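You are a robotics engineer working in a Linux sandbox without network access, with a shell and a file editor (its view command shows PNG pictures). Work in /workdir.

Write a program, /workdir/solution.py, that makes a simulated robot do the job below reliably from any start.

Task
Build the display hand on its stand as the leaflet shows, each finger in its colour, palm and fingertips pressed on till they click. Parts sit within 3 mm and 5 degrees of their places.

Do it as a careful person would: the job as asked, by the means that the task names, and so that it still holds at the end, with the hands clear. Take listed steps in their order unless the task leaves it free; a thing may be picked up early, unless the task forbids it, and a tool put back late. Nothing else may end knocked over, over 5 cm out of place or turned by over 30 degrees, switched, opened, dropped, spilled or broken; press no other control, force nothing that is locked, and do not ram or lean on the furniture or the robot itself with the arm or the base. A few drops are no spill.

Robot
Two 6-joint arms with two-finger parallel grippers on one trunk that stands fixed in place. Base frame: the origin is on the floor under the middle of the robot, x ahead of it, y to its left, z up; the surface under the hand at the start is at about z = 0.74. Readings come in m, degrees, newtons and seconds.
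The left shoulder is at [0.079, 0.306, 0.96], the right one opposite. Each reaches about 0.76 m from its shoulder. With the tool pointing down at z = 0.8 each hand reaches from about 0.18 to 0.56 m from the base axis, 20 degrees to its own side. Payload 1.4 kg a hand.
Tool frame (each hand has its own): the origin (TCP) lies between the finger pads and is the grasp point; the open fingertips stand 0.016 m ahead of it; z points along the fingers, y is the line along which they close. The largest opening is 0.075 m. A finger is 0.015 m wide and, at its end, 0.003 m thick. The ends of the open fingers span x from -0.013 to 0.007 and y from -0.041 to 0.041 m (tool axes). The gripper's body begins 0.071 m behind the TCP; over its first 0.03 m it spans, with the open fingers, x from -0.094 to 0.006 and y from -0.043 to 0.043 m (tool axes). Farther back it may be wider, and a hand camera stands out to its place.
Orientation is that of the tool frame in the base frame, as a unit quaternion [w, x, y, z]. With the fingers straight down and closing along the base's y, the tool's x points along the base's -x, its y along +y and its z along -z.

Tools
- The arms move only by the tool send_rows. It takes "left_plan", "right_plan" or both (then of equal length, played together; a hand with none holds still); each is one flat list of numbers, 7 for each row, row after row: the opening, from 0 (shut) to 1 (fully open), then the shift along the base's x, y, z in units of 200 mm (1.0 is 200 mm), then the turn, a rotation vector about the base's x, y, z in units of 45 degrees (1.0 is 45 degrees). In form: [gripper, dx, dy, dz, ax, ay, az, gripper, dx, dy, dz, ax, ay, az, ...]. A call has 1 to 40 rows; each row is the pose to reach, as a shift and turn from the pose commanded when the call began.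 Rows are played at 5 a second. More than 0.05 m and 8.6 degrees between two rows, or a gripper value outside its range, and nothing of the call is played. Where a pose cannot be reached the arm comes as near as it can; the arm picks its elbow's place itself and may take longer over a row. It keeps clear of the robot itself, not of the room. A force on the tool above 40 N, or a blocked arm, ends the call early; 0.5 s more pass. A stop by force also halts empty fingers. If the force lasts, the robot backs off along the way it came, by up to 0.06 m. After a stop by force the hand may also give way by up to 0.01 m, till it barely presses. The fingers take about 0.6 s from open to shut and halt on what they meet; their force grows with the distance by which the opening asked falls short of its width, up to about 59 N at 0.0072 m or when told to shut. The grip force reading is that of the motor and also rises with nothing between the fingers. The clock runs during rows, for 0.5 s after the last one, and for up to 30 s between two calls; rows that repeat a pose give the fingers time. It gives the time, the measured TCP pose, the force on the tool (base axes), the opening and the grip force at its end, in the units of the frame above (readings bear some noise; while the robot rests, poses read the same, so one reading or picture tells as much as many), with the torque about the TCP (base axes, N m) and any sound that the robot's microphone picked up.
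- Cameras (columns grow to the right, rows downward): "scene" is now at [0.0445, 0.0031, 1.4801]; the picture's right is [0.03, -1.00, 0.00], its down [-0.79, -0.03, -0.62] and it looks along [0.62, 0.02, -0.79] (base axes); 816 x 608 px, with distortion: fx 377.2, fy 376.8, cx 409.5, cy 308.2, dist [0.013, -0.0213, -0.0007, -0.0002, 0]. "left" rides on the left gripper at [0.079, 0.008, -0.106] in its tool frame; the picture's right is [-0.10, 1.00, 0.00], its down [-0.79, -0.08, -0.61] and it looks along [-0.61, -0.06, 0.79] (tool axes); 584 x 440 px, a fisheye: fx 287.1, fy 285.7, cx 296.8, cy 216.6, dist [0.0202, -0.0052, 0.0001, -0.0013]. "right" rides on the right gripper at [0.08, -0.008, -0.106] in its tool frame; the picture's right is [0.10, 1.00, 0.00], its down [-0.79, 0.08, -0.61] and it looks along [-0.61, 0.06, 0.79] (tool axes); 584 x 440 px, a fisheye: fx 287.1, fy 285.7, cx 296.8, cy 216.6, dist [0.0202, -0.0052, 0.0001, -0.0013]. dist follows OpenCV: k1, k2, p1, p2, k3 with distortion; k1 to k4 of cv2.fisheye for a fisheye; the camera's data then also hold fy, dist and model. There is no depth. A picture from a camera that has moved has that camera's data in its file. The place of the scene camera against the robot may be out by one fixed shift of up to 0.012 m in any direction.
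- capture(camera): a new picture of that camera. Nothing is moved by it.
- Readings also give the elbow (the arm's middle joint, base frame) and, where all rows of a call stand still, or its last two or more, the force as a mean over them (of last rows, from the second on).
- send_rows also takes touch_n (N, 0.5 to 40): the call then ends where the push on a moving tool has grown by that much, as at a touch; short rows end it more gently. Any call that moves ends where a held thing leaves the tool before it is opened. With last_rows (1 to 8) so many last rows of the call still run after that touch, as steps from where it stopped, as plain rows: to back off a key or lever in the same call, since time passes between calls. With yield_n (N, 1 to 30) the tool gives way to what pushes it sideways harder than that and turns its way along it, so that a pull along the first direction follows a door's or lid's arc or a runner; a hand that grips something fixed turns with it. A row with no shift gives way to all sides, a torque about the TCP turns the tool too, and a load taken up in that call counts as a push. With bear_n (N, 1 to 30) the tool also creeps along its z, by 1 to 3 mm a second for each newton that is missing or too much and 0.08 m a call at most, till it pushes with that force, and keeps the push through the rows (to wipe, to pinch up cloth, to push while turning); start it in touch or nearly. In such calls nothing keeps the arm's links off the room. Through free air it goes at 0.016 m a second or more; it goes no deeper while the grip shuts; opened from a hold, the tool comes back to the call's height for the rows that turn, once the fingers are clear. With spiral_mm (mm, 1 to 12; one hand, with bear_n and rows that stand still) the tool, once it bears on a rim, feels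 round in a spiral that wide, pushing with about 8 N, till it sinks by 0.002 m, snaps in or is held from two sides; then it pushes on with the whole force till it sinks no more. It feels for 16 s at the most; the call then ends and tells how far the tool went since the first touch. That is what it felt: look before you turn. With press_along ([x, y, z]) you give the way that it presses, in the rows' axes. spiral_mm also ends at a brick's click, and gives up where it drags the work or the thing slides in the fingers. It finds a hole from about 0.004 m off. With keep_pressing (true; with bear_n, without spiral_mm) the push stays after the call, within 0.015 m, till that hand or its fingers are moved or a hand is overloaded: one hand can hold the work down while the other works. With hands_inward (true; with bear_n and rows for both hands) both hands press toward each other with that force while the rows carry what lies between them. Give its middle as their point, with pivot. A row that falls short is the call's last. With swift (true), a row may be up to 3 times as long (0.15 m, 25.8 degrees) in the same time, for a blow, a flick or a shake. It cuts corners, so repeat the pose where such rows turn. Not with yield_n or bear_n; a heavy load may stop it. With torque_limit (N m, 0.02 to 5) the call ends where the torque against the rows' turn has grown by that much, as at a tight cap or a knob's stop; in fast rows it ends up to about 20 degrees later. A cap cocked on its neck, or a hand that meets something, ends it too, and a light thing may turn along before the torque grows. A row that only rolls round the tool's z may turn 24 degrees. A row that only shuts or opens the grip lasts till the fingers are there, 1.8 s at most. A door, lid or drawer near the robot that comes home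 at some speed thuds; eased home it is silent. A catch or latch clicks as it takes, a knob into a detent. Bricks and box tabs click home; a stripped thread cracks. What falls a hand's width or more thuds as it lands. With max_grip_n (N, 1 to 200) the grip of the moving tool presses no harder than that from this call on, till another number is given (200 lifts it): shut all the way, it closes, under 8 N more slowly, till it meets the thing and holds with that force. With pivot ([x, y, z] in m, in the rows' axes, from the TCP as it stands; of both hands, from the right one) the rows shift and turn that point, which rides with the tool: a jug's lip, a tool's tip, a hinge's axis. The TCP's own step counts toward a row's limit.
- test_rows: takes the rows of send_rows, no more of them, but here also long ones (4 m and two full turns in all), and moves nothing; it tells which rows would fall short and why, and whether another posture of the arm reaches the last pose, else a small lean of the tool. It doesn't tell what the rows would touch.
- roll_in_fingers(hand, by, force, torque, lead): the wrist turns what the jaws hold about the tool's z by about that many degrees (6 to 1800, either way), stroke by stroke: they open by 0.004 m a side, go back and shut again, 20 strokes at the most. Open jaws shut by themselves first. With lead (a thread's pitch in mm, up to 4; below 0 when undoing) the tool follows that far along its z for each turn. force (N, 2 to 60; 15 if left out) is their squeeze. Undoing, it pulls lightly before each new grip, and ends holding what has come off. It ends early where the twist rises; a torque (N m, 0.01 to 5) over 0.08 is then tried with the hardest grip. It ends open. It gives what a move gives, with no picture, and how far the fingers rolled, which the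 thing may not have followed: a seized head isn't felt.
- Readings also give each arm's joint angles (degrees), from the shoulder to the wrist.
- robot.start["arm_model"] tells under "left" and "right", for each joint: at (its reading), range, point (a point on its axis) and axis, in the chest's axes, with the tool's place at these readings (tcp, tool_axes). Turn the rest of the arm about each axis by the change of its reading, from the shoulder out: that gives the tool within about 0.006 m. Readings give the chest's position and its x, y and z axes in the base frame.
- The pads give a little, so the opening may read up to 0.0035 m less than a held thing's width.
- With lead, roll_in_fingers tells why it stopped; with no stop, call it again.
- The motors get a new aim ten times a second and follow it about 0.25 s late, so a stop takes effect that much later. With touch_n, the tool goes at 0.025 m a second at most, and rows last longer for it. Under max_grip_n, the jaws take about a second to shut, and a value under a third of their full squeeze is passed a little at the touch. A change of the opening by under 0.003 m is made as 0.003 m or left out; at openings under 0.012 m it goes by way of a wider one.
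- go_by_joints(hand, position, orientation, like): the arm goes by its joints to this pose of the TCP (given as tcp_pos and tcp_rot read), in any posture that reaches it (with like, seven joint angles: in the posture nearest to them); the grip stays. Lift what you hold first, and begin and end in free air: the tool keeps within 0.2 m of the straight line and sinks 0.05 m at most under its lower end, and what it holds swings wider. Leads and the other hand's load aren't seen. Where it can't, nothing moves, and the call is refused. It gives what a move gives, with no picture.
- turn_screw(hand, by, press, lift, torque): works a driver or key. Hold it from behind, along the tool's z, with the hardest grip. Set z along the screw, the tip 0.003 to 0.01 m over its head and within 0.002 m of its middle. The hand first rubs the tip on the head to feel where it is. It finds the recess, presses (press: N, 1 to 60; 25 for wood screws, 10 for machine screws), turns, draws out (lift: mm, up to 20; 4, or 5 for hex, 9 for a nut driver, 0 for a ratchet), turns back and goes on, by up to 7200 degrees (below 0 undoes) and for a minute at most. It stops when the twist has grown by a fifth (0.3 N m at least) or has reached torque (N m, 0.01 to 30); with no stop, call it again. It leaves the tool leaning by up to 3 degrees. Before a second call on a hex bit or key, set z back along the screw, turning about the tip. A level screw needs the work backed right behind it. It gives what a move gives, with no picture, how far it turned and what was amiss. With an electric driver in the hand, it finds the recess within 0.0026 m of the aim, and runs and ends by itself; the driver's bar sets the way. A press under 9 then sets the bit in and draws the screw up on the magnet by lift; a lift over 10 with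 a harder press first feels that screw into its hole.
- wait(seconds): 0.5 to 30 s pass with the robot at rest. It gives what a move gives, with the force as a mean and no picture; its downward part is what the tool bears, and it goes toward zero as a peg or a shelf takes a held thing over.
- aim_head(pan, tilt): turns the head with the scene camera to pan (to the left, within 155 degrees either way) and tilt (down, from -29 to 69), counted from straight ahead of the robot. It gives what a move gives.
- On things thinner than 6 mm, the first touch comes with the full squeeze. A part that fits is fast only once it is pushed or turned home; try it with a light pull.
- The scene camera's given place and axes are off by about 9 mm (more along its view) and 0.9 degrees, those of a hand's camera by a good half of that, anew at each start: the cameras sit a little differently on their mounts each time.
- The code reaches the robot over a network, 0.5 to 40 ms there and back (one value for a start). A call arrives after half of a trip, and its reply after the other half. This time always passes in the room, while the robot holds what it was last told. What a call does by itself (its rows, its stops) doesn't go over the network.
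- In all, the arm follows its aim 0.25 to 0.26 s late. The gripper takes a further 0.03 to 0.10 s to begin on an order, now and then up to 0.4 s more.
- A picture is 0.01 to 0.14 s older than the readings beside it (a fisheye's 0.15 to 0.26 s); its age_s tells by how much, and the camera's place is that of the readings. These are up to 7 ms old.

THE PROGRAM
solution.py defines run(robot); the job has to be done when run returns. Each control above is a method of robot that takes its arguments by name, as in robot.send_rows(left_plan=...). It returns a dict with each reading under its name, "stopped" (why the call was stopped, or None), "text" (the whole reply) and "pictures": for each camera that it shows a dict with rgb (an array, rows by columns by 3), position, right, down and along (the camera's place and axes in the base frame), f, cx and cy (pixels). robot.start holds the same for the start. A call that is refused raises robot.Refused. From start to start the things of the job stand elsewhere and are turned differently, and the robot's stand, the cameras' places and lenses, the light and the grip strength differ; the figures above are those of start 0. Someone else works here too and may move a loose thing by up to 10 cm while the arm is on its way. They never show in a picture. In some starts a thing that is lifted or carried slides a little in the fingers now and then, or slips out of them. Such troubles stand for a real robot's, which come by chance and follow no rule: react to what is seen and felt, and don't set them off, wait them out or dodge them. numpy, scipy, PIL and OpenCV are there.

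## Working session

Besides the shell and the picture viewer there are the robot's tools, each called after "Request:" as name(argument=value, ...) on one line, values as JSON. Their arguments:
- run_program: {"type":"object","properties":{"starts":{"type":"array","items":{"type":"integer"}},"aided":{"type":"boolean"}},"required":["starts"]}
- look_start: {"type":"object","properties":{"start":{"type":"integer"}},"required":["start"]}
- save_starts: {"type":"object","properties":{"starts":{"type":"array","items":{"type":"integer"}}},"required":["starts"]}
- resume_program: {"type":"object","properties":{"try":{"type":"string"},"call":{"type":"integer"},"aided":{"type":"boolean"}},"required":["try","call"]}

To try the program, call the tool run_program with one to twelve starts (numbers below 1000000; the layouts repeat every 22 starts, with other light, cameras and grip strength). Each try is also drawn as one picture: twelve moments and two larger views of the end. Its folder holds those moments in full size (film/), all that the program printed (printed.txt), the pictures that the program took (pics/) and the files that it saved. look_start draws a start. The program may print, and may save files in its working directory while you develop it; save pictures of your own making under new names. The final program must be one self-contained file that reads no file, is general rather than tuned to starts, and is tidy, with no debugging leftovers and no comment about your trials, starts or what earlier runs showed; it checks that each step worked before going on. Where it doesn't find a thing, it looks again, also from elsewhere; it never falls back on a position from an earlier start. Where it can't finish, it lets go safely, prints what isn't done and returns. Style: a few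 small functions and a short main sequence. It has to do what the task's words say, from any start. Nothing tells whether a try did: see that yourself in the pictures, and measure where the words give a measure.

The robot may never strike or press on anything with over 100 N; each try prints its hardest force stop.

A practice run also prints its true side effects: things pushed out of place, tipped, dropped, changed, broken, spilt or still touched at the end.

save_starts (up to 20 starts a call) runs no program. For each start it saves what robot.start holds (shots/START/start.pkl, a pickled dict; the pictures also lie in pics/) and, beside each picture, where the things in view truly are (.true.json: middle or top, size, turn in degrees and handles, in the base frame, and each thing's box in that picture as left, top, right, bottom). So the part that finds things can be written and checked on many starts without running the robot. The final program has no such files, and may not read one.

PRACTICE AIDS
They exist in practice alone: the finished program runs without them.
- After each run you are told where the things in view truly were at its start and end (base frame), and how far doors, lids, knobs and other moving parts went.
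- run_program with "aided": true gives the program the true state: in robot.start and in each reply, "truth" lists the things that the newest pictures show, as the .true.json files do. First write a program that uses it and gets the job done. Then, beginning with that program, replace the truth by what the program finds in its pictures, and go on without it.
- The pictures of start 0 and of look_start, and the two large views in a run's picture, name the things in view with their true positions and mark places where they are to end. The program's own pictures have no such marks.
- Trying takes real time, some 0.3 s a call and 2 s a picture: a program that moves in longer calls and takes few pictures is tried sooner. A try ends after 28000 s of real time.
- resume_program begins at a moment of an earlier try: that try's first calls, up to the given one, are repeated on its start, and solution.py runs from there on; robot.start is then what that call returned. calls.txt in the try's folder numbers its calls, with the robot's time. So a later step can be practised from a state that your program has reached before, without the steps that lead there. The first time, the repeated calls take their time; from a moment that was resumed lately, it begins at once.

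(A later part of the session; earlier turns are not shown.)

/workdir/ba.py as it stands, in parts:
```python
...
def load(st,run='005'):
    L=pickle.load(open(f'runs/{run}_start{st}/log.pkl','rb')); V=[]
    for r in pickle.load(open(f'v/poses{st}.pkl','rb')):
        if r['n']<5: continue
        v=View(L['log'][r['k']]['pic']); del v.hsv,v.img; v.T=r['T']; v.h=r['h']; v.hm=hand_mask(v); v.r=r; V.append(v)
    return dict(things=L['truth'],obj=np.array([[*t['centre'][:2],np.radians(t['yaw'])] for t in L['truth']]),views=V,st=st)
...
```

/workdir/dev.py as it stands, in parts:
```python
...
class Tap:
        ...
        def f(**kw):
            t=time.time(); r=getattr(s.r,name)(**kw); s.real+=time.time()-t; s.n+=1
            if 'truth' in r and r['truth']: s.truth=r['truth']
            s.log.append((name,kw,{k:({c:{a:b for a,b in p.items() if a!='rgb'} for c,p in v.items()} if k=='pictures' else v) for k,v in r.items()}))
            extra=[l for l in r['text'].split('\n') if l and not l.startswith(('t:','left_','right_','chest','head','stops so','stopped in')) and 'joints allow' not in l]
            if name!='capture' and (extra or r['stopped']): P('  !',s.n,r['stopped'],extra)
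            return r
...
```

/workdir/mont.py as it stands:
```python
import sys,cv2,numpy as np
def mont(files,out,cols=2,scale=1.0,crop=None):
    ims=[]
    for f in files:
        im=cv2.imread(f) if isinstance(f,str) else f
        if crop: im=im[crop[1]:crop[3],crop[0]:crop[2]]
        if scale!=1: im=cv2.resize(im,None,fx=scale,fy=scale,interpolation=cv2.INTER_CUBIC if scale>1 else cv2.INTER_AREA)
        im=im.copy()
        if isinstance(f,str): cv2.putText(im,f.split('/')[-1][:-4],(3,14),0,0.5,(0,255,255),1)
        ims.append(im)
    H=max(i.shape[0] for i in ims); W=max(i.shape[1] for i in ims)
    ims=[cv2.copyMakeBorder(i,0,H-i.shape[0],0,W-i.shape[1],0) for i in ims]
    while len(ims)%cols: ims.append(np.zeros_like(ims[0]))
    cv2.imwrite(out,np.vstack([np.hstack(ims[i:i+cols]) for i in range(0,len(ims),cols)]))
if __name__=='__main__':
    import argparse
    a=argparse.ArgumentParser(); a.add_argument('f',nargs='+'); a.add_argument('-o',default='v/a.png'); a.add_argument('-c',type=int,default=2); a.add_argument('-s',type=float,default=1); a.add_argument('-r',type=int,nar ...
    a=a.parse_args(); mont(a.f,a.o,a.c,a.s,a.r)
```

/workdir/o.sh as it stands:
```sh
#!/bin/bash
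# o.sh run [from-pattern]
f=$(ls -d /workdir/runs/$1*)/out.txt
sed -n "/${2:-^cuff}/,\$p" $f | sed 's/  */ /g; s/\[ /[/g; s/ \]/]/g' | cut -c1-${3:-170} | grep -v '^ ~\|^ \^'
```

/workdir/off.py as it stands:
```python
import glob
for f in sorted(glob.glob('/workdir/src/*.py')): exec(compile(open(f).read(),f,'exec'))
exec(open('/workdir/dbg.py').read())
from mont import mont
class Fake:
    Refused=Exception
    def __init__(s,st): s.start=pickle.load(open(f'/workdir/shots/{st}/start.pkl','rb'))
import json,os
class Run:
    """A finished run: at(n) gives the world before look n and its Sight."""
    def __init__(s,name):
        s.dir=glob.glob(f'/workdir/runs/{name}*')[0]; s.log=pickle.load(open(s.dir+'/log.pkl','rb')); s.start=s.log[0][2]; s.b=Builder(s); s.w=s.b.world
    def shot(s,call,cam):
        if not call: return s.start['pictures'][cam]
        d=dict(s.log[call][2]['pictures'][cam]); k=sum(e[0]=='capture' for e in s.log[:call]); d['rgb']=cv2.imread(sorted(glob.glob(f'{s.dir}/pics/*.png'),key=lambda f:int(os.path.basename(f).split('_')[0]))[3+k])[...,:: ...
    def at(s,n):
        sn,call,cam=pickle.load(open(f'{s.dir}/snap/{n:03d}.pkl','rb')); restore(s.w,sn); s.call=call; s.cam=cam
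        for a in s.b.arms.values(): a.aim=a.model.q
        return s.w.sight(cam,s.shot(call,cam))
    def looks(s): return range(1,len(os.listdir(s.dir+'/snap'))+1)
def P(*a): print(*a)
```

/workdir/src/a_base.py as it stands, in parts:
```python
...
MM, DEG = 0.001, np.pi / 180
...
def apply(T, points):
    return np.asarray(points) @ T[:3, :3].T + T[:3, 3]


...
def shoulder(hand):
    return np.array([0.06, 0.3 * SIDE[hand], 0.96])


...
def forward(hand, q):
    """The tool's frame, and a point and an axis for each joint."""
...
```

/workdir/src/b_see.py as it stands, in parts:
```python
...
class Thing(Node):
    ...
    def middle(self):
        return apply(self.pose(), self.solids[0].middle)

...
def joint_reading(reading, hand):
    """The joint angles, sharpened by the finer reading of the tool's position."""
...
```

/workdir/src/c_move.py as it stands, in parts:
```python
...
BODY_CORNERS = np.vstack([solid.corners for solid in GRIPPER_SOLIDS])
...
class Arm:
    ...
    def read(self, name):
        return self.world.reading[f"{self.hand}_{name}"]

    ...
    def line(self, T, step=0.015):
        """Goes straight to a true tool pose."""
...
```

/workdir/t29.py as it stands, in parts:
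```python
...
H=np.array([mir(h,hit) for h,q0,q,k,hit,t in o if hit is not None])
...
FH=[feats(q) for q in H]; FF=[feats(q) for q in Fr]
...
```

```bash
cd /workdir && cat >> t29.py <<'E'
print()
K=list(FH[0]); A=np.array([[f[k] for k in K] for f in FH])*1000; B=np.array([[f[k] for k in K] for f in FF])*1000
thr=np.percentile(B,1.5,axis=0); un=(A>thr).all(1); print('unexplained',un.sum(),len(H))
for q in H[un][:40]:
    T,Pn,_=forward('left',q); print((q/DEG).round(),'tcp',T[:3,3],'z',T[:3,2],'el',Pn[2],'w',Pn[3],Pn[4],'cam',apply(T,[.079,0,-.106]))
E
OMP_NUM_THREADS=1 python3 t29.py | sed -n '/unexpl/,$p' | sed 's/  */ /g'
```

```text
unexplained 153 308
[-61. 8. 149. 52. -62. 70.] tcp [0.27 0.26 0.92] z [ 0.66 0.63 -0.41] el [0.09 0.25 1.22] w [0.16 0.12 1.02] [0.14 0.15 0.95] cam [0.24 0.2 1.04]
[-37. 49. 119. 59. -16. 2.] tcp [0.19 0.26 0.78] z [-0.39 0.65 -0.65] el [0.23 0.17 1.13] w [0.32 0.1 0.91] [0.28 0.13 0.86] cam [0.19 0.23 0.91]
[ 23. 40. 147. 21. 51. -36.] tcp [0.22 0.21 0.79] z [ 0.03 -0.83 -0.56] el [0.23 0.37 1.16] w [0.26 0.39 0.91] [0.23 0.37 0.85] cam [0.19 0.26 0.91]
[ -7. 1. 139. 56. 7. 67.] tcp [0.2 0.3 0.84] z [-0.28 -0.09 -0.96] el [0.08 0.3 1.22] w [0.28 0.27 1.07] [0.26 0.28 1. ] cam [0.21 0.39 0.95]
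[ 48. 49. 150. -44. 65. -77.] tcp [0.34 0.36 0.78] z [ 0.79 -0.47 -0.39] el [0.21 0.46 1.13] w [0.19 0.45 0.88] [0.21 0.47 0.81] cam [0.25 0.35 0.88]
[ 59. 26. 126. 49. 17. -17.] tcp [0.21 0.43 0.81] z [ 0.07 -0.44 -0.89] el [0.13 0.42 1.2 ] w [0.22 0.56 1.01] [0.2 0.54 0.94] cam [0.18 0.4 0.94]
[ 56. -4. 139. 57. 14. -51.] tcp [0.2 0.38 0.88] z [ 0.08 -0.31 -0.95] el [0.06 0.3 1.22] w [0.18 0.48 1.09] [0.17 0.47 1.02] cam [0.22 0.34 1. ]
[ 20. 16. 158. 21. 59. -72.] tcp [0.24 0.19 0.86] z [ 0.16 -0.85 -0.5 ] el [0.15 0.33 1.21] w [0.23 0.36 0.98] [0.21 0.35 0.9 ] cam [0.23 0.24 0.98]
[ 58. 46. 127. 53. 47. -16.] tcp [0.24 0.35 0.82] z [ 0.36 -0.81 -0.47] el [0.17 0.48 1.14] w [0.22 0.55 0.91] [0.19 0.51 0.86] cam [0.2 0.39 0.93]
[-35. 28. 125. 69. -25. -7.] tcp [0.2 0.28 0.86] z [-0.27 0.7 -0.66] el [0.18 0.22 1.19] w [0.31 0.12 1. ] [0.27 0.15 0.94] cam [0.17 0.24 0.98]
[ 63. 34. 117. 64. 16. 6.] tcp [0.17 0.43 0.83] z [ 0. -0.62 -0.79] el [0.14 0.45 1.18] w [0.21 0.6 0.99] [0.19 0.56 0.93] cam [0.14 0.44 0.95]
[-55. 30. 116. 61. -17. 46.] tcp [0.24 0.18 0.83] z [-0.01 0.54 -0.84] el [0.15 0.17 1.19] w [0.25 0.02 1.02] [0.23 0.05 0.95] cam [0.27 0.18 0.96]
[ 34. 3. 145. 54. 26. -48.] tcp [0.21 0.28 0.87] z [-0.04 -0.55 -0.84] el [0.09 0.32 1.22] w [0.24 0.42 1.05] [0.21 0.4 0.98] cam [0.21 0.27 1. ]
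[ 74. 26. 129. 50. 7. -7.] tcp [0.13 0.44 0.8 ] z [-0.01 -0.44 -0.9 ] el [0.1 0.43 1.2 ] w [0.14 0.58 1. ] [0.13 0.55 0.93] cam [0.12 0.41 0.93]
[-52. 37. 134. 39. -32. 32.] tcp [0.23 0.26 0.78] z [ 0.15 0.67 -0.73] el [0.17 0.16 1.17] w [0.23 0.08 0.94] [0.21 0.11 0.88] cam [0.21 0.24 0.91]
[ 42. -22. 155. 27. 8. 83.] tcp [0.21 0.46 0.85] z [ 0.33 0.11 -0.94] el [0. 0.25 1.21] w [0.16 0.4 1.08] [0.18 0.41 1.01] cam [0.12 0.5 0.93]
[ -0. 30. 151. 12. 48. -64.] tcp [0.21 0.15 0.8 ] z [-0.15 -0.74 -0.65] el [0.21 0.3 1.19] w [0.27 0.3 0.94] [0.25 0.3 0.87] cam [0.21 0.18 0.92]
[ 24. -10. 145. 41. -28. -38.] tcp [0.19 0.42 0.85] z [-0.14 0.45 -0.88] el [0.04 0.29 1.22] w [0.23 0.38 1.09] [0.24 0.38 1.02] cam [0.17 0.31 0.92]
[ 47. 1. 142. 52. 3. -100.] tcp [0.21 0.39 0.83] z [-0.14 -0.23 -0.96] el [0.08 0.32 1.22] w [0.21 0.46 1.06] [0.2 0.45 0.99] cam [0.29 0.37 0.93]
[-45. 40. 148. 12. -65. 64.] tcp [0.29 0.31 0.82] z [ 0.53 0.75 -0.39] el [0.2 0.17 1.16] w [0.21 0.15 0.91] [0.19 0.17 0.84] cam [0.25 0.26 0.93]
[ 46. 42. 125. 62. 38. 21.] tcp [0.21 0.32 0.82] z [ 0.04 -0.86 -0.51] el [0.2 0.44 1.16] w [0.27 0.52 0.93] [0.24 0.48 0.88] cam [0.15 0.39 0.92]
[-59. 38. 121. 60. -37. 7.] tcp [0.23 0.21 0.83] z [ 0.25 0.74 -0.62] el [0.15 0.14 1.17] w [0.23 0.02 0.96] [0.21 0.06 0.9 ] cam [0.18 0.19 0.95]
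[-50. 39. 124. 54. -30. -10.] tcp [0.21 0.24 0.8 ] z [ 0.04 0.72 -0.69] el [0.18 0.16 1.17] w [0.26 0.06 0.95] [0.24 0.09 0.89] cam [0.16 0.2 0.91]
[-50. 17. 142. -3. -40. -26.] tcp [0.32 0.14 0.79] z [ 0.69 0.17 -0.7 ] el [0.12 0.23 1.21] w [0.22 0.12 1.01] [0.24 0.09 0.94] cam [0.19 0.14 0.82]
[-45. 46. 153. -36. -62. 83.] tcp [0.33 0.26 0.78] z [ 0.73 0.53 -0.44] el [0.21 0.15 1.14] w [0.19 0.17 0.89] [0.21 0.15 0.82] cam [0.26 0.26 0.89]
[-41. -46. 151. 30. -51. -9.] tcp [0.28 0.27 0.98] z [ 0.85 0.28 -0.44] el [-0.07 0.41 1.14] w [0.12 0.25 1.14] [0.16 0.21 1.09] cam [0.15 0.27 0.96]
[ 42. 15. 149. -15. -22. 15.] tcp [0.23 0.55 0.78] z [ 0.1 0.6 -0.79] el [0.13 0.36 1.21] w [0.22 0.44 0.99] [0.25 0.47 0.93] cam [0.15 0.46 0.83]
[ 88. 17. 142. 33. 50. 75.] tcp [0.17 0.48 0.8 ] z [ 0.76 -0.16 -0.63] el [0.06 0.4 1.21] w [0.07 0.54 1.01] [0.07 0.52 0.93] cam [0.03 0.47 0.81]
[ 41. 11. 142. 30. -5. -90.] tcp [0.24 0.42 0.78] z [-0.11 0.03 -0.99] el [0.11 0.35 1.22] w [0.24 0.46 1.03] [0.23 0.45 0.95] cam [0.31 0.36 0.88]
[ 39. 16. 139. 10. 18. 12.] tcp [0.3 0.44 0.78] z [ 0.4 -0.08 -0.91] el [0.13 0.36 1.21] w [0.26 0.46 1.02] [0.27 0.47 0.95] cam [0.19 0.41 0.85]
[ 70. 18. 132. 66. 41. -7.] tcp [0.21 0.38 0.9 ] z [ 0.47 -0.65 -0.6 ] el [0.09 0.4 1.21] w [0.15 0.56 1.03] [0.14 0.52 0.97] cam [0.14 0.39 1.01]
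[-60. 21. 147. -41. -33. -24.] tcp [0.31 0.01 0.81] z [ 0.8 -0.31 -0.51] el [0.12 0.2 1.21] w [0.17 0.11 0.98] [0.2 0.06 0.94] cam [0.19 0.06 0.8 ]
[-13. -16. 160. 22. 21. 69.] tcp [0.23 0.24 0.81] z [ 0.14 -0.39 -0.91] el [0.01 0.31 1.21] w [0.2 0.27 1.05] [0.21 0.27 0.98] cam [0.21 0.35 0.87]
[-47. 31. 125. 61. -28. -7.] tcp [0.21 0.25 0.83] z [-0.02 0.71 -0.7 ] el [0.17 0.19 1.19] w [0.27 0.07 0.98] [0.24 0.11 0.93] cam [0.16 0.21 0.95]
[ 59. 28. 122. 60. 24. -8.] tcp [0.21 0.41 0.84] z [ 0.12 -0.59 -0.79] el [0.13 0.42 1.19] w [0.23 0.57 1.01] [0.21 0.54 0.95] cam [0.18 0.41 0.97]
[ 1. 19. 150. 29. -56. -92.] tcp [0.21 0.42 0.79] z [-0.18 0.83 -0.53] el [0.17 0.3 1.21] w [0.27 0.3 0.98] [0.25 0.3 0.91] cam [0.21 0.28 0.78]
[ 73. -26. 159. 24. 35. 83.] tcp [0.18 0.48 0.85] z [ 0.63 0.13 -0.76] el [0.03 0.21 1.2 ] w [0.1 0.42 1.07] [0.1 0.45 1. ] cam [0.05 0.5 0.89]
[ -1. 13. 149. 56. -66. 32.] tcp [0.17 0.46 0.93] z [-0.23 0.92 -0.32] el [0.14 0.3 1.22] w [0.27 0.29 1. ] [0.23 0.3 0.94] cam [0.17 0.38 1.04]
[ 63. 32. 122. 56. 29. -3.] tcp [0.21 0.42 0.82] z [ 0.22 -0.62 -0.76] el [0.13 0.44 1.18] w [0.21 0.59 0.99] [0.19 0.55 0.92] cam [0.16 0.42 0.94]
[-49. 14. 129. 42. -47. -84.] tcp [0.3 0.17 0.84] z [ 0.51 0.53 -0.68] el [0.12 0.24 1.22] w [0.24 0.09 1.06] [0.24 0.09 0.98] cam [0.19 0.09 0.85]
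```

```bash
cd /workdir && cat > t30.py <<'E'
from off import *
H,Fr=pickle.load(open('body.pkl','rb'))
def pts(q):
    T,Pn,A=forward('left',q); return np.vstack([Pn[2],Pn[4],apply(T,[(.079,0,-.106),(-.044,0,-.085)])])
PH=np.array([pts(q) for q in H]); PF=np.array([pts(q) for q in Fr]); rows=[]
for view in (0,1):
    ims=[]
    for k in (1,2,3):
        im=np.full((400,420,3),255,np.uint8)
        f=(lambda p:(int(280-p[1]*400),int(300-p[0]*600))) if view==0 else (lambda p:(int(100+p[0]*600),int(380-(p[2]-.7)*600)))
        for x in (0,.1,.2,.3): cv2.line(im,f((x,-1,.7)),f((x,1,1.4)),(200,200,200))
        for p in PF[:,k]: cv2.circle(im,f(p),1,(0,170,0),-1)
        for p in PH[:,k]: cv2.circle(im,f(p),2,(0,0,255),-1)
        cv2.circle(im,f(shoulder('left')),5,(255,0,0),-1); cv2.circle(im,f((0,0,.96)),5,(0,0,0),-1); ims.append(im)
    rows.append(np.hstack(ims))
cv2.imwrite('v/a.png',np.vstack(rows))
E
OMP_NUM_THREADS=1 python3 t30.py
```

```text
(no output)
```

View /workdir/v/a.png

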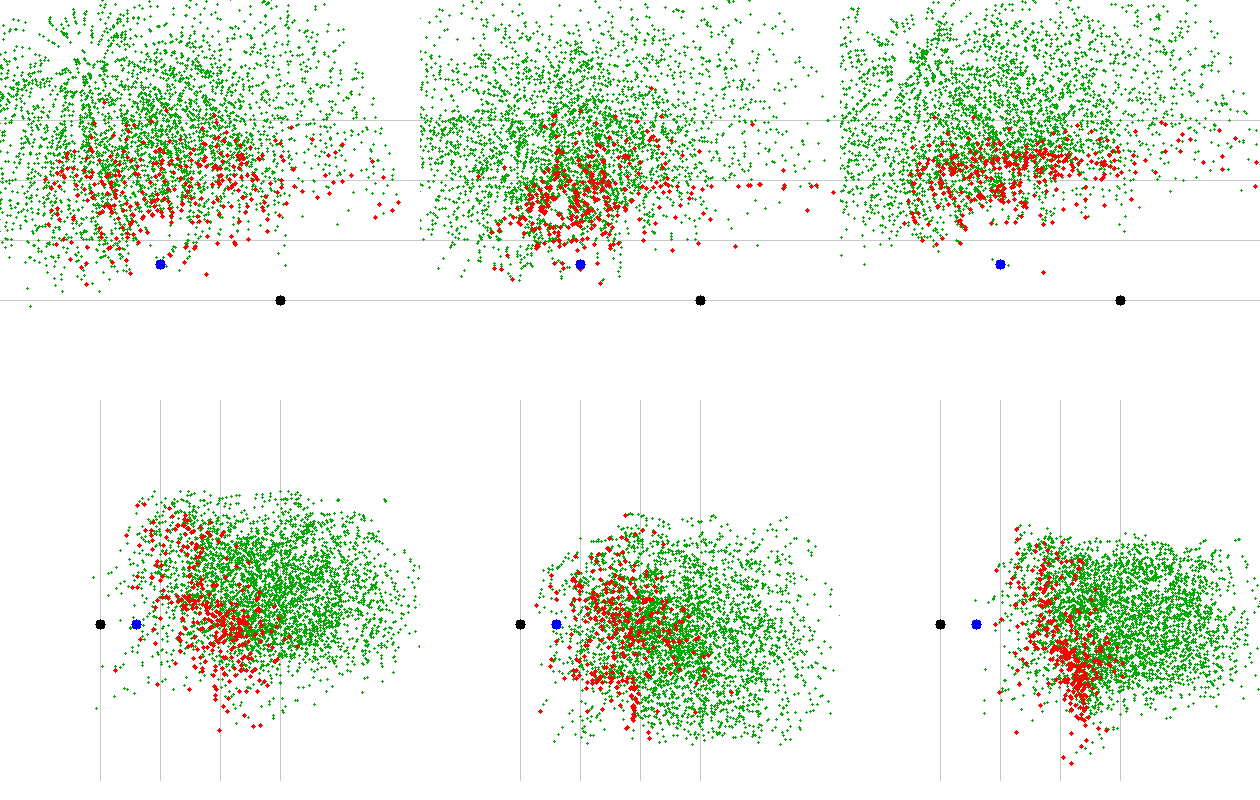

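```bash
cd /workdir && cat > t31.py <<'E'
from off import *
from scipy.optimize import least_squares
H,Fr=pickle.load(open('body.pkl','rb'))
ex=[]
for run in ('021_start3','021_start5','021_start7'):
    for n,kw,r in pickle.load(open(f'runs/{run}/log.pkl','rb')):
        if 'meet the robot' in r['text']:
            h='left' if 'left hand out' in r['text'] else 'right'; q=joint_reading(r,h); q=q*np.array([-1,1,1,1,-1,-1]) if h=='right' else q
            if all(abs(q-e).max()>3*DEG for e in ex): ex.append(q)
H=np.vstack([H,ex]); print(len(ex))
TP=np.array([(-.044,0,-.166),(-.044,.03,-.085),(-.044,-.03,-.085),(-.075,0,-.085),(.079,0,-.106),(0,0,0)])
def pts(q):
    T,Pn,A=forward('left',q); return np.vstack([Pn[2],(Pn[2]+Pn[3])/2,Pn[3],apply(T,TP),Pn[1]])
PH=np.array([pts(q) for q in H]); PF=np.array([pts(q) for q in Fr])
grp=[0,1,2,3,4,4,5,6,7]
def sd(p,x):
    r=x[:8][grp]; P=p[:,:9]; xf,yh,z0,z1,px,pr,pz,ur,br=x[8:]
    d=np.stack([P[...,0]-xf,abs(P[...,1])-yh,np.maximum(z0-P[...,2],P[...,2]-z1)],-1)
    box=np.linalg.norm(np.maximum(d,0),axis=-1)+np.minimum(d.max(-1),0)-r
    post=np.linalg.norm(np.stack([P[...,0]-px,P[...,1],np.maximum(P[...,2]-pz,0)],-1),axis=-1)-pr-r
    a,b=p[:,9:10],p[:,0:1]; e=b-a; s=np.clip(((P-a)*e).sum(-1)/(e*e).sum(-1),0,1); up=np.linalg.norm(P-a-s[...,None]*e,axis=-1)-ur-r; up[:,:3]=1
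    S=shoulder('left'); base=np.linalg.norm(np.stack([P[...,0]-S[0],P[...,1]-S[1],np.maximum(abs(P[...,2]-.93)-.03,0)],-1),axis=-1)-br-r
    return np.stack([box,post,up,base],-1)
def res(x):
    h=sd(PH,x).min((1,2)); f=sd(PF,x).min((1,2))
    return np.r_[np.where(h>0,h,.3*h),.6*np.minimum(f,0),.3*(x[:8]-x0[:8])]/.01
best=None; rng=np.random.default_rng(0)
for i in range(12):
    x0=np.array([.04,.04,.04,.04,.03,.03,.025,.015, .15,.4,.8,.9, 0,.1,1.5,.04,.06]); x1=x0+np.r_[[0]*8,rng.normal(0,.025,9)]
    r=least_squares(res,x1,loss='soft_l1',x_scale=.01,diff_step=1e-3,max_nfev=60)
    if best is None or r.cost<best.cost: best=r; print(r.cost,(r.x*1000).round())
x=best.x; h=sd(PH,x); f=sd(PF,x).min((1,2)); hm=h.min((1,2))
print('hit pct',np.percentile(hm,[5,25,50,75,90,95,99,100])*1000,'free',np.percentile(f,[0,.5,1,2,5,10])*1000,'real',hm[-len(ex):]*1000)
import collections; print(collections.Counter((int(a.argmin())//4,int(a.argmin())%4) for a in h).most_common())
for q,p,s in zip(H,PH,hm):
    if s>.025: print('%.0f'%(s*1000),(q/DEG).round(),'el',p[0],'w',p[2],p[3],'cam',p[7],'tcp',p[8])
for q,p,s,a in zip(Fr,PF,f,sd(PF,x)):
    if s<-.035: print('F %.0f'%(s*1000),divmod(int(a.argmin()),4),(q/DEG).round(),'w',p[3],'cam',p[7],'tcp',p[8])
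E
OMP_NUM_THREADS=1 python3 t31.py | sed 's/  */ /g' | head -70
```

```text
19
72.84995825786396 [ 8. 64. 39. 1. 15. 17. -8. 4. 195. 463. 787. 885. -107. 147. 1433. 76. 42.]
67.74279312370885 [ 16. 72. 53. 8. 19. 33. 0. 12. 190. 467. 788. 870. -112. 142. 1289. 69. 53.]
hit pct [-21.75 -9.21 -2.23 3.01 7.83 11.7 18.84 21.35] free [-30.18 -15.4 -12.2 -7.97 1.02 7.84] real [ 3.13 11.28 9.18 11.92 5.97 7.47 1.87 1.48 0.84 1.85 0.79 -4.74 8.96 -2.87 -0.73 -10.81 -14.63 -4.15 -0.35]
[((8, 0), 65), ((7, 0), 57), ((6, 0), 53), ((7, 2), 46), ((4, 0), 26), ((5, 0), 25), ((4, 2), 18), ((5, 2), 15), ((2, 0), 11), ((0, 1), 4), ((6, 2), 4), ((3, 0), 2), ((1, 1), 1)]
```

```bash
cd /workdir && cat > t32.py <<'E'
exec(open('t31.py').read().split('TP=np')[0])
def variant(TP,name):
    def pts(q):
        T,Pn,A=forward('left',q); return np.vstack([Pn[1],np.linspace(Pn[2],Pn[3],3),apply(T,TP)])
    PH=np.array([pts(q) for q in H]); PF=np.array([pts(q) for q in Fr])
    def sd(p,x):
        P=p[:,1:]; xf,yh,z0,z1,m,lm,pr,ur=x
        d=np.stack([P[...,0]-xf,abs(P[...,1])-yh,np.maximum(z0-P[...,2],P[...,2]-z1)],-1)
        box=np.linalg.norm(np.maximum(d,0),axis=-1)+np.minimum(d.max(-1),0)-m; box[:,:3]-=lm
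        post=np.linalg.norm(P[...,:2],axis=-1)-pr
        a,b=p[:,0:1],p[:,1:2]; e=b-a; s=np.clip(((P-a)*e).sum(-1)/(e*e).sum(-1),0,1); up=np.linalg.norm(P-a-s[...,None]*e,axis=-1)-ur; up[:,:3]=1
        return np.stack([box,post,up],-1)
    def res(x):
        h=sd(PH,x).min((1,2)); f=sd(PF,x).min((1,2)); return np.r_[np.where(h>0,h,.3*h),.6*np.minimum(f,0)]/.01
    best=None; rng=np.random.default_rng(0)
    for i in range(6):
        r=least_squares(res,np.array([.18,.45,.8,.88,.01,.04,.1,.06])+rng.normal(0,.012,8),loss='soft_l1',x_scale=.01,diff_step=1e-3,max_nfev=60)
        if best is None or r.cost<best.cost: best=r
    x=best.x; h=sd(PH,x); f=sd(PF,x).min((1,2)); hm=h.min((1,2)); print(name,best.cost,(x*1000).round())
    print('  hit pct',np.percentile(hm,[5,25,50,75,90,95,99,100])*1000,'free',np.percentile(f,[0,.5,1,2,5,10])*1000,'\n  real',(hm[-len(ex):]*1000).round())
variant(np.vstack([BODY_CORNERS,[(0,0,0)]]),'corners')
variant(np.array([(-.044,0,-.166),(-.044,.045,-.085),(-.044,-.045,-.085),(-.09,0,-.085),(.079,0,-.106),(0,0,0)]),'few')
variant(np.array([(-.044,0,-.166),(-.044,.045,-.085),(-.044,-.045,-.085),(-.09,0,-.085),(.079,0,-.106),(0,.02,0.005),(0,-.02,.005)]),'few2')
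variant(np.array([(-.044,0,-.166),(-.09,.04,-.085),(-.09,-.04,-.085),(0,.04,-.085),(0,-.04,-.085),(.079,0,-.106),(0,.02,0.005),(0,-.02,.005)]),'few3')
E
OMP_NUM_THREADS=1 python3 t32.py | sed 's/  */ /g' | head -70
```

```text
19
corners 52.51624689837529 [ 501. 767. 659. 1096. -216. -40. 45. 47.]
 hit pct [ -9.88 -2.02 -0.83 1.83 6.43 9.76 28.19 100.91] free [-30.15 -11.66 -5.87 -2.41 -1.96 -1.12] 
 real [-2. -2. -2. -2. -1. -2. -2. -2. -1. -1. 0. 1. -2. -2. 1. -2. 1. -2. 2.]
few 108.6414806909601 [221. 497. 764. 908. -23. 37. 88. 74.]
 hit pct [-23.38 -10.34 -3.77 5.53 12.7 17.16 24.89 61.92] free [-29.3 -18.58 -14.18 -9.14 -2.48 4.87] 
 real [ 4. 12. 9. 13. 6. 8. 15. 16. 17. 16. 13. -20. 2. 10. 17. 1. -5. 0. 4.]
few2 89.47441140067991 [208. 472. 760. 905. -17. 36. 88. 73.]
 hit pct [-22.3 -9.86 -3.67 3.24 11.51 15.85 25.03 61.92] free [-27.63 -16.18 -11.56 -7.44 -1.92 5.1 ] 
 real [ 2. 10. 8. 11. 5. 6. 12. 14. 14. 14. 11. -17. 9. 7. 15. 5. -8. -3. -0.]
few3 70.44015753830224 [204. 488. 786. 900. -17. 41. 102. 69.]
 hit pct [-20.56 -8.47 -2.58 2.76 9.21 12.87 18.34 50.36] free [-41.21 -14.82 -12.38 -7.24 -0.56 6.02] 
 real [ 2. 10. 8. 11. 5. 6. 10. 13. 16. 14. 10. -12. 13. 11. 18. -4. -20. 1. 4.]
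```

```bash
cd /workdir && grep -A1 -E 'MOVE fingertip|FREE' runs/021_start7/out.txt | grep -v '^--' | sed 's/  */ /g' | cut -c1-140 | grep MOVE | head -12; cat > t33.py <<'E'
from off import *
import collections
for st in range(22):
    f=glob.glob(f'shots/{st}/pics/*scene*.true.json')
    tr=json.load(open(f[0])); tr=tr if isinstance(tr,list) else tr['things']
    C=np.array([t['centre'] for t in tr]); print(st,'x',C[:,0].min(),C[:,0].max(),'y',C[:,1].min(),C[:,1].max(),'stand',[np.round(t['centre'][:2],2) for t in tr if 'stand' in t['name']][0])
log=pickle.load(open('runs/021_start7/log.pkl','rb')); last=None
r=Run('021_start7')
for n in (1,10,60,100): r.at(n); print(n,r.w.things['fingertip 5'].middle())
E
OMP_NUM_THREADS=1 python3 t33.py
```

```text
MOVE fingertip 2 l60 seat -62 cost 0.8 0.4 h 0 from [0.28 0.29] call 298
MOVE fingertip 5 r80 seat 36 cost 0.9 0.7 h 0 from [ 0.21 -0.1 ] call 318
MOVE fingertip 5 r90 seat 36 cost 0.4 0.9 h 0 from [ 0.21 -0.1 ] call 334
MOVE fingertip 5 r70 seat 36 cost 0.7 0.6 h 0 from [ 0.21 -0.1 ] call 349
MOVE fingertip 5 r60 seat 36 cost 0.8 0.5 h 0 from [ 0.21 -0.1 ] call 364
MOVE fingertip 3 r-40 seat 36 cost 1.0 0.8 h 0 from [0.47 0.2 ] call 379
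MOVE fingertip 5 l-70 seat -36 cost 0.6 0.9 h 0 from [ 0.21 -0.1 ] call 402
MOVE fingertip 5 l-70 seat -36 cost 0.6 0.8 h 0 from [ 0.21 -0.1 ] call 409
MOVE fingertip 5 l-70 seat -36 cost 0.6 0.8 h 0 from [ 0.21 -0.1 ] call 415
MOVE fingertip 5 l-70 seat -36 cost 0.6 0.8 h 0 from [ 0.21 -0.1 ] call 421
MOVE fingertip 5 l-70 seat -36 cost 0.6 0.8 h 0 from [ 0.21 -0.1 ] call 427
MOVE fingertip 5 l-70 seat -36 cost 0.6 0.8 h 0 from [ 0.21 -0.1 ] call 433
0 x 0.325 0.629 y -0.418 0.375 stand [ 0.48 -0.04]
1 x 0.258 0.612 y -0.333 0.475 stand [0.49 0.06]
2 x 0.28 0.616 y -0.311 0.502 stand [0.28 0.19]
3 x 0.238 0.559 y -0.273 0.362 stand [0.43 0.19]
4 x 0.289 0.75 y -0.394 0.422 stand [0.48 0.05]
5 x 0.303 0.693 y -0.227 0.512 stand [0.51 0.08]
6 x 0.278 0.613 y -0.313 0.4 stand [0.49 0.05]
7 x 0.198 0.592 y -0.404 0.373 stand [0.46 0.  ]
8 x 0.236 0.655 y -0.311 0.334 stand [ 0.35 -0.14]
9 x 0.246 0.623 y -0.168 0.507 stand [0.39 0.26]
10 x 0.286 0.679 y -0.127 0.57 stand [ 0.47 -0.01]
11 x 0.219 0.597 y -0.324 0.477 stand [0.39 0.22]
12 x 0.245 0.588 y -0.295 0.415 stand [0.53 0.08]
13 x 0.277 0.672 y -0.377 0.352 stand [ 0.41 -0.11]
14 x 0.357 0.671 y -0.293 0.491 stand [0.52 0.03]
15 x 0.333 0.715 y -0.464 0.343 stand [ 0.34 -0.11]
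16 x 0.288 0.703 y -0.307 0.379 stand [0.52 0.14]
17 x 0.287 0.674 y -0.526 0.317 stand [ 0.48 -0.03]
18 x 0.329 0.671 y -0.434 0.389 stand [ 0.45 -0.09]
19 x 0.318 0.671 y -0.389 0.393 stand [0.5  0.04]
20 x 0.297 0.626 y -0.487 0.342 stand [ 0.48 -0.12]
21 x 0.284 0.713 y -0.302 0.442 stand [0.53 0.03]
1 [0.   0.   0.01]
10 [ 0.21 -0.1   0.75]
60 [ 0.21 -0.1   0.75]
100 [ 0.21 -0.1   0.75]
```

```bash
cd /workdir && ./o.sh 021_start5 'MOVE short purple' 170 | head -40
```

```text
MOVE short purple segment l30 seat 36 cost 0.6 0.2 h 0 from [0.37 0.37] call 318
 look 92 call 320 l 5 min 0.60 d 0.7 0.16
 look 93 call 322 l 5 min 0.70 d 0.5 0.11
 took width 0.0175
 look 94 call 328 l 7 min 0.72 d 1.4 0.24 held 0.91 d[-0.78 0.08 -0.31] [-0.06 0.67 0.12]
 look 95 call 330 l 6 min 0.55 d 1.2 0.19 held 0.80 d[0.05 0.01 -0.1] [-0.04 0.35 0.08]
 look 96 call 332 l 6 min 0.71 d 0.3 0.07 held 0.87 d[0.01 0. 0.01] [0.03 0.01 0.04]
 dip [0.11 0.94 -4.81]
 in (0, 0) [0.84 0.42 0.57] [0.0, -0.4, 1.4]
 look 97 call 338 l 5 min 0.77 d 0.1 0.02
 OVERVIEW []
 look 98 call 340 s 11 min 0.49 d 0.0 0.00
 OVERVIEW ['short purple segment']
 look 99 call 341 s 12 min 0.56 d 0.0 0.00
 NOW short purple segment [0.68 0.08 0.75] [0.98 0.18 0.] 
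 true short purple segment [544. 64. 875.] yaw -141.0 tilt 0 z [863. 888.] | est-true [137.65 16.27 -125.47] tilt 90.0
MOVE short purple segment l140/60 stop[0.34 -0.08]lying cost 1.2 4.9 h 0 from [0.68 0.08] call 341
 look 100 call 344 l 1 min 0.76 d 2.5 0.42 lost ['short purple segment']
 NOT TAKEN width 0.0175
 NOW short purple segment [0.68 0.08 0.75] [0.98 0.18 0.] lost
 true short purple segment [544. 64. 875.] yaw -141.0 tilt 0 z [863. 888.] | est-true [137.66 16.27 -125.47] tilt 90.0
 OVERVIEW ['short purple segment']
 look 101 call 347 s 12 min 0.57 d 0.0 0.00
MOVE short purple segment l140/60 stop[0.34 -0.08]lying cost 1.2 4.9 h 0 from [0.68 0.08] call 347
 look 102 call 350 l 1 min 0.87 d 1.0 0.16 lost ['short purple segment']
 NOT TAKEN width 0.0175
 NOW short purple segment [0.68 0.08 0.75] [0.99 0.16 0.] lost
 true short purple segment [544. 64. 875.] yaw -141.0 tilt 0 z [863. 888.] | est-true [137.56 16.2 -125.47] tilt 90.0
 OVERVIEW ['short purple segment']
 look 103 call 353 s 12 min 0.58 d 0.0 0.00
MOVE short purple segment l140/60 stop[0.34 -0.08]lying cost 1.2 5.0 h 0 from [0.68 0.08] call 353
 look 104 call 356 l 1 min 0.84 d 0.3 0.08 lost ['short purple segment']
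 NOT TAKEN width 0.0175
 NOW short purple segment [0.68 0.08 0.75] [0.99 0.17 0.] lost
 true short purple segment [544. 64. 875.] yaw -141.0 tilt 0 z [863. 888.] | est-true [137.77 16.42 -125.47] tilt 90.0
 OVERVIEW ['short purple segment']
 look 105 call 359 s 12 min 0.59 d 0.0 0.00
MOVE short purple segment l140/60 stop[0.34 -0.08]lying cost 1.2 5.0 h 0 from [0.68 0.08] call 359
 look 106 call 362 l 1 min 0.85 d 0.7 0.09 lost ['short purple segment']
 NOT TAKEN width 0.0175
```

```bash
cd /workdir && python3 - <<'E'
import cv2,numpy as np
d='runs/021_start5/see/'
a=cv2.imread(d+'097.jpg'); b=cv2.imread(d+'099.jpg'); c=cv2.imread(d+'100.jpg')
print(a.shape,b.shape)
b=cv2.resize(b[180:480,380:780],None,fx=1.5,fy=1.5,interpolation=cv2.INTER_CUBIC)
a=a[100:550,150:750]
cv2.imwrite('v/a.png',np.hstack([a,b]))
E
```

```text
(660, 876, 3) (912, 1224, 3)
```

View /workdir/v/a.png

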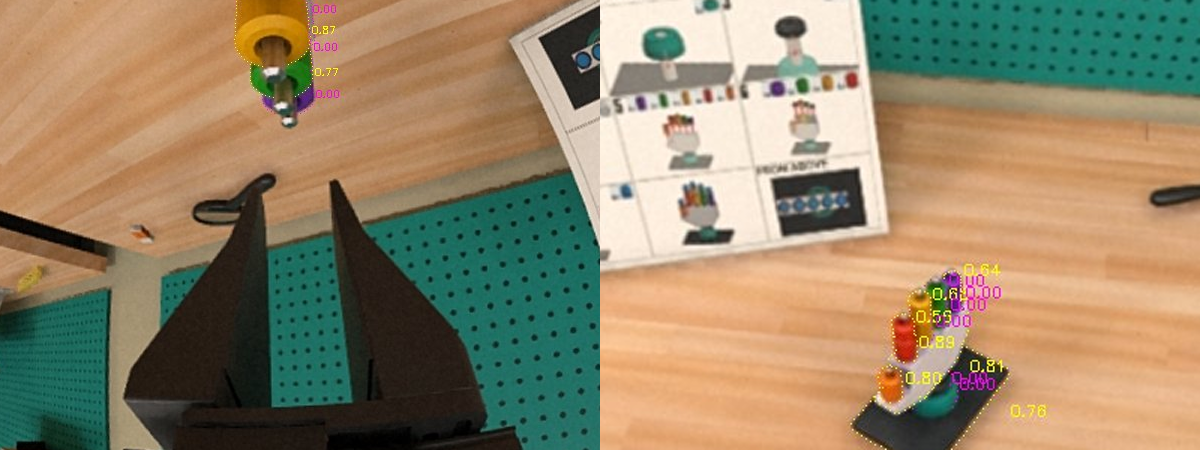

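```bash
cd /workdir && ./o.sh 021_start14 'MOVE fingertip 2 l140' 170 | head -20; ./o.sh 021_start21 'FREE' 170 | head -22; ./o.sh 021_start4 'FREE' 170 | grep -v '^ look' | head -24; grep -h 'held' runs/021*/out.txt | awk -F'd\\[' '{print $2}' | tr -d '[]' | awk '{m=sqrt($1*$1+$2*$2+$3*$3); r=sqrt($4*$4+$5*$5+$6*$6); if(m>2.5||r>5) print m,r}' | sort -n | tail -12
```

```text
MOVE fingertip 2 l140/150 stop[0.37 -0.11]lying cost 1.3 5.1 h 0 from [0.7 0.07] call 446
 look 132 call 449 l 1 min 0.91 d 1.2 0.12
 look 133 call 451 l 2 min 0.46 d 0.8 0.11
 NOT TAKEN width 0.0
 NOW fingertip 2 [0.7 0.07 0.75] [-0.39 0.92 0.] lost
 true fingertip 2 [536. -6. 922.] yaw 119.0 tilt 1 z [911. 933.] | est-true [168.76 80.2 -173.19] tilt 90.0
 OVERVIEW ['fingertip 2']
 look 134 call 459 s 8 min 0.65 d 0.0 0.00
FREE fingertip 2 [0.73 0.05 0.75] call 459
END ['fingertip 2']
real 503 in calls 379 calls 459 looks 134
FREE fingertip 3 [0.72 -0.06 0.75] call 20
MOVE palm r50 stop[0.3 0.22]up cost 0.2 0.2 h 0 from [0.68 -0.17] call 20
 look 10 call 22 r 0 min 0.00 d 0.0 0.00 lost ['fingertip 3']
 look 11 call 24 r 1 min 0.87 d 3.1 0.35 lost ['fingertip 3']
 took width 0.0051
 look 12 call 29 r 6 min 0.50 d 2.9 0.31 held 0.77 d[-0.27 1.48 -0.68] [-0.61 -0.18 0.34] lost ['fingertip 3']
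 look 13 call 33 r 6 min 0.66 d 0.7 0.09 lost ['fingertip 3']
 NOW palm [0.3 0.22 0.77] [0. 0. 1.] 
 true palm [286. 222. 809.] yaw -31.0 tilt 0 z [740. 879.] | est-true [5.49 7.42 -0.] tilt 0.0
 OVERVIEW ['fingertip 3']
 look 14 call 36 s 18 min 0.77 d 0.0 0.00
FREE fingertip 3 [0.72 -0.06 0.75] call 36
DRAG fingertip 3 right [0.72 -0.06 0.75] call 36
 look 15 call 39 r 1 min 0.89 d 2.2 0.19
 look 16 call 43 r 3 min 0.75 d 0.3 0.08
 NOW [0.73 -0.07 0.75] False
FREE fingertip 3 [0.73 -0.07 0.75] call 43
DRAG fingertip 3 right [0.73 -0.07 0.75] call 43
 look 17 call 45 r 1 min 0.82 d 1.1 0.10
 look 18 call 49 r 3 min 0.62 d 1.2 0.14
 NOW [0.72 -0.06 0.75] False
MOVE cuff l30 seat 0 cost 0.5 0.1 h 7 from [0.57 0.16] call 49
FREE wrist ring [0.75 -0.04 0.75] call 40
MOVE palm r40 stop[0.3 0.17]up cost 0.1 0.1 h 0 from [0.59 -0.1] call 40
 took width 0.0048
 NOW palm [0.3 0.16 0.77] [0. 0. 1.] 
 true palm [299. 169. 809.] yaw -30.0 tilt 0 z [740. 879.] | est-true [-6.03 0.42 -0.] tilt 0.0
FREE wrist ring [0.75 -0.04 0.75] call 55
DRAG wrist ring right [0.75 -0.04 0.75] call 55
 NOW [0.75 -0.04 0.75] False
FREE wrist ring [0.75 -0.04 0.75] call 61
DRAG wrist ring right [0.75 -0.04 0.75] call 61
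 NOW [0.75 -0.04 0.75] True
 OVERVIEW ['wrist ring']
FREE wrist ring [0.73 -0.04 0.76] call 66
DRAG wrist ring right [0.73 -0.04 0.76] call 66
 NOW [0.75 -0.04 0.76] False
FREE wrist ring [0.75 -0.04 0.76] call 69
DRAG wrist ring right [0.75 -0.04 0.76] call 69
 NOW [0.75 -0.04 0.75] False
FREE wrist ring [0.75 -0.04 0.75] call 71
DRAG wrist ring right [0.75 -0.04 0.75] call 71
 NOW [0.69 -0.06 0.75] False
MOVE wrist ring r50 seat 0 cost 0.8 0.6 h 0 from [0.69 -0.06] call 77
 took width 0.0365
 dip [-1.01 -0.47 -5.97]
2.10157 9.12392
2.63108 0.771816
3.12452 5.10063
3.20532 2.04573
4.03099 1.19958
15.1889 9.87982
```

```bash
cd /workdir && ./o.sh 021_start3 'MOVE' 170 | grep -B6 -A10 '14.69'; python3 mont.py runs/021_start14/see/132.jpg runs/021_start14/see/133.jpg runs/021_start21/see/015.jpg runs/021_start21/see/016.jpg -c 2 -s 0.7 -o v/a.png
```

```text
 look 26 call 72 s 8 min 0.75 d 0.0 0.00
 look 27 call 76 r 1 min 0.95 d 0.6 0.09 held 0.00 d[0.02 0. -0.02] [0. 0.01 0.]
 look 28 call 77 s 8 min 0.89 d 0.0 0.00
 look 29 call 79 r 2 min 0.60 d 0.3 0.05 held 0.60 d[8.14 -0.59 -12.81] [6.93 6.04 3.62]
 look 30 call 80 s 7 min 0.86 d 0.0 0.00
 dip [1.11 5.88 -1.08]
 MISS (0, 0) [-2.3 14.69 19.52] [0.7, 2.2, 1.2]
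 look 31 call 88 r 1 min 0.96 d 0.4 0.06 held 0.00 d[0.01 0. -0.01] [0. 0.01 0.]
 look 32 call 89 s 9 min 0.91 d 0.0 0.00
 look 33 call 92 r 1 min 0.95 d 0.3 0.04 held 0.00 d[0. -0. -0.03] [0. 0. -0.]
 look 34 call 93 s 8 min 0.89 d 0.0 0.00
 dip [-0.68 -0.62 -1.86]
 ! 99 None ['heard: snap']
 click True pushes 3
 in (0, 0) [-5.83 0.54 0.02] [-3.6, -5.5, 0.9]
 look 35 call 102 r 0 min 0.00 d 0.0 0.00
 OVERVIEW []
```

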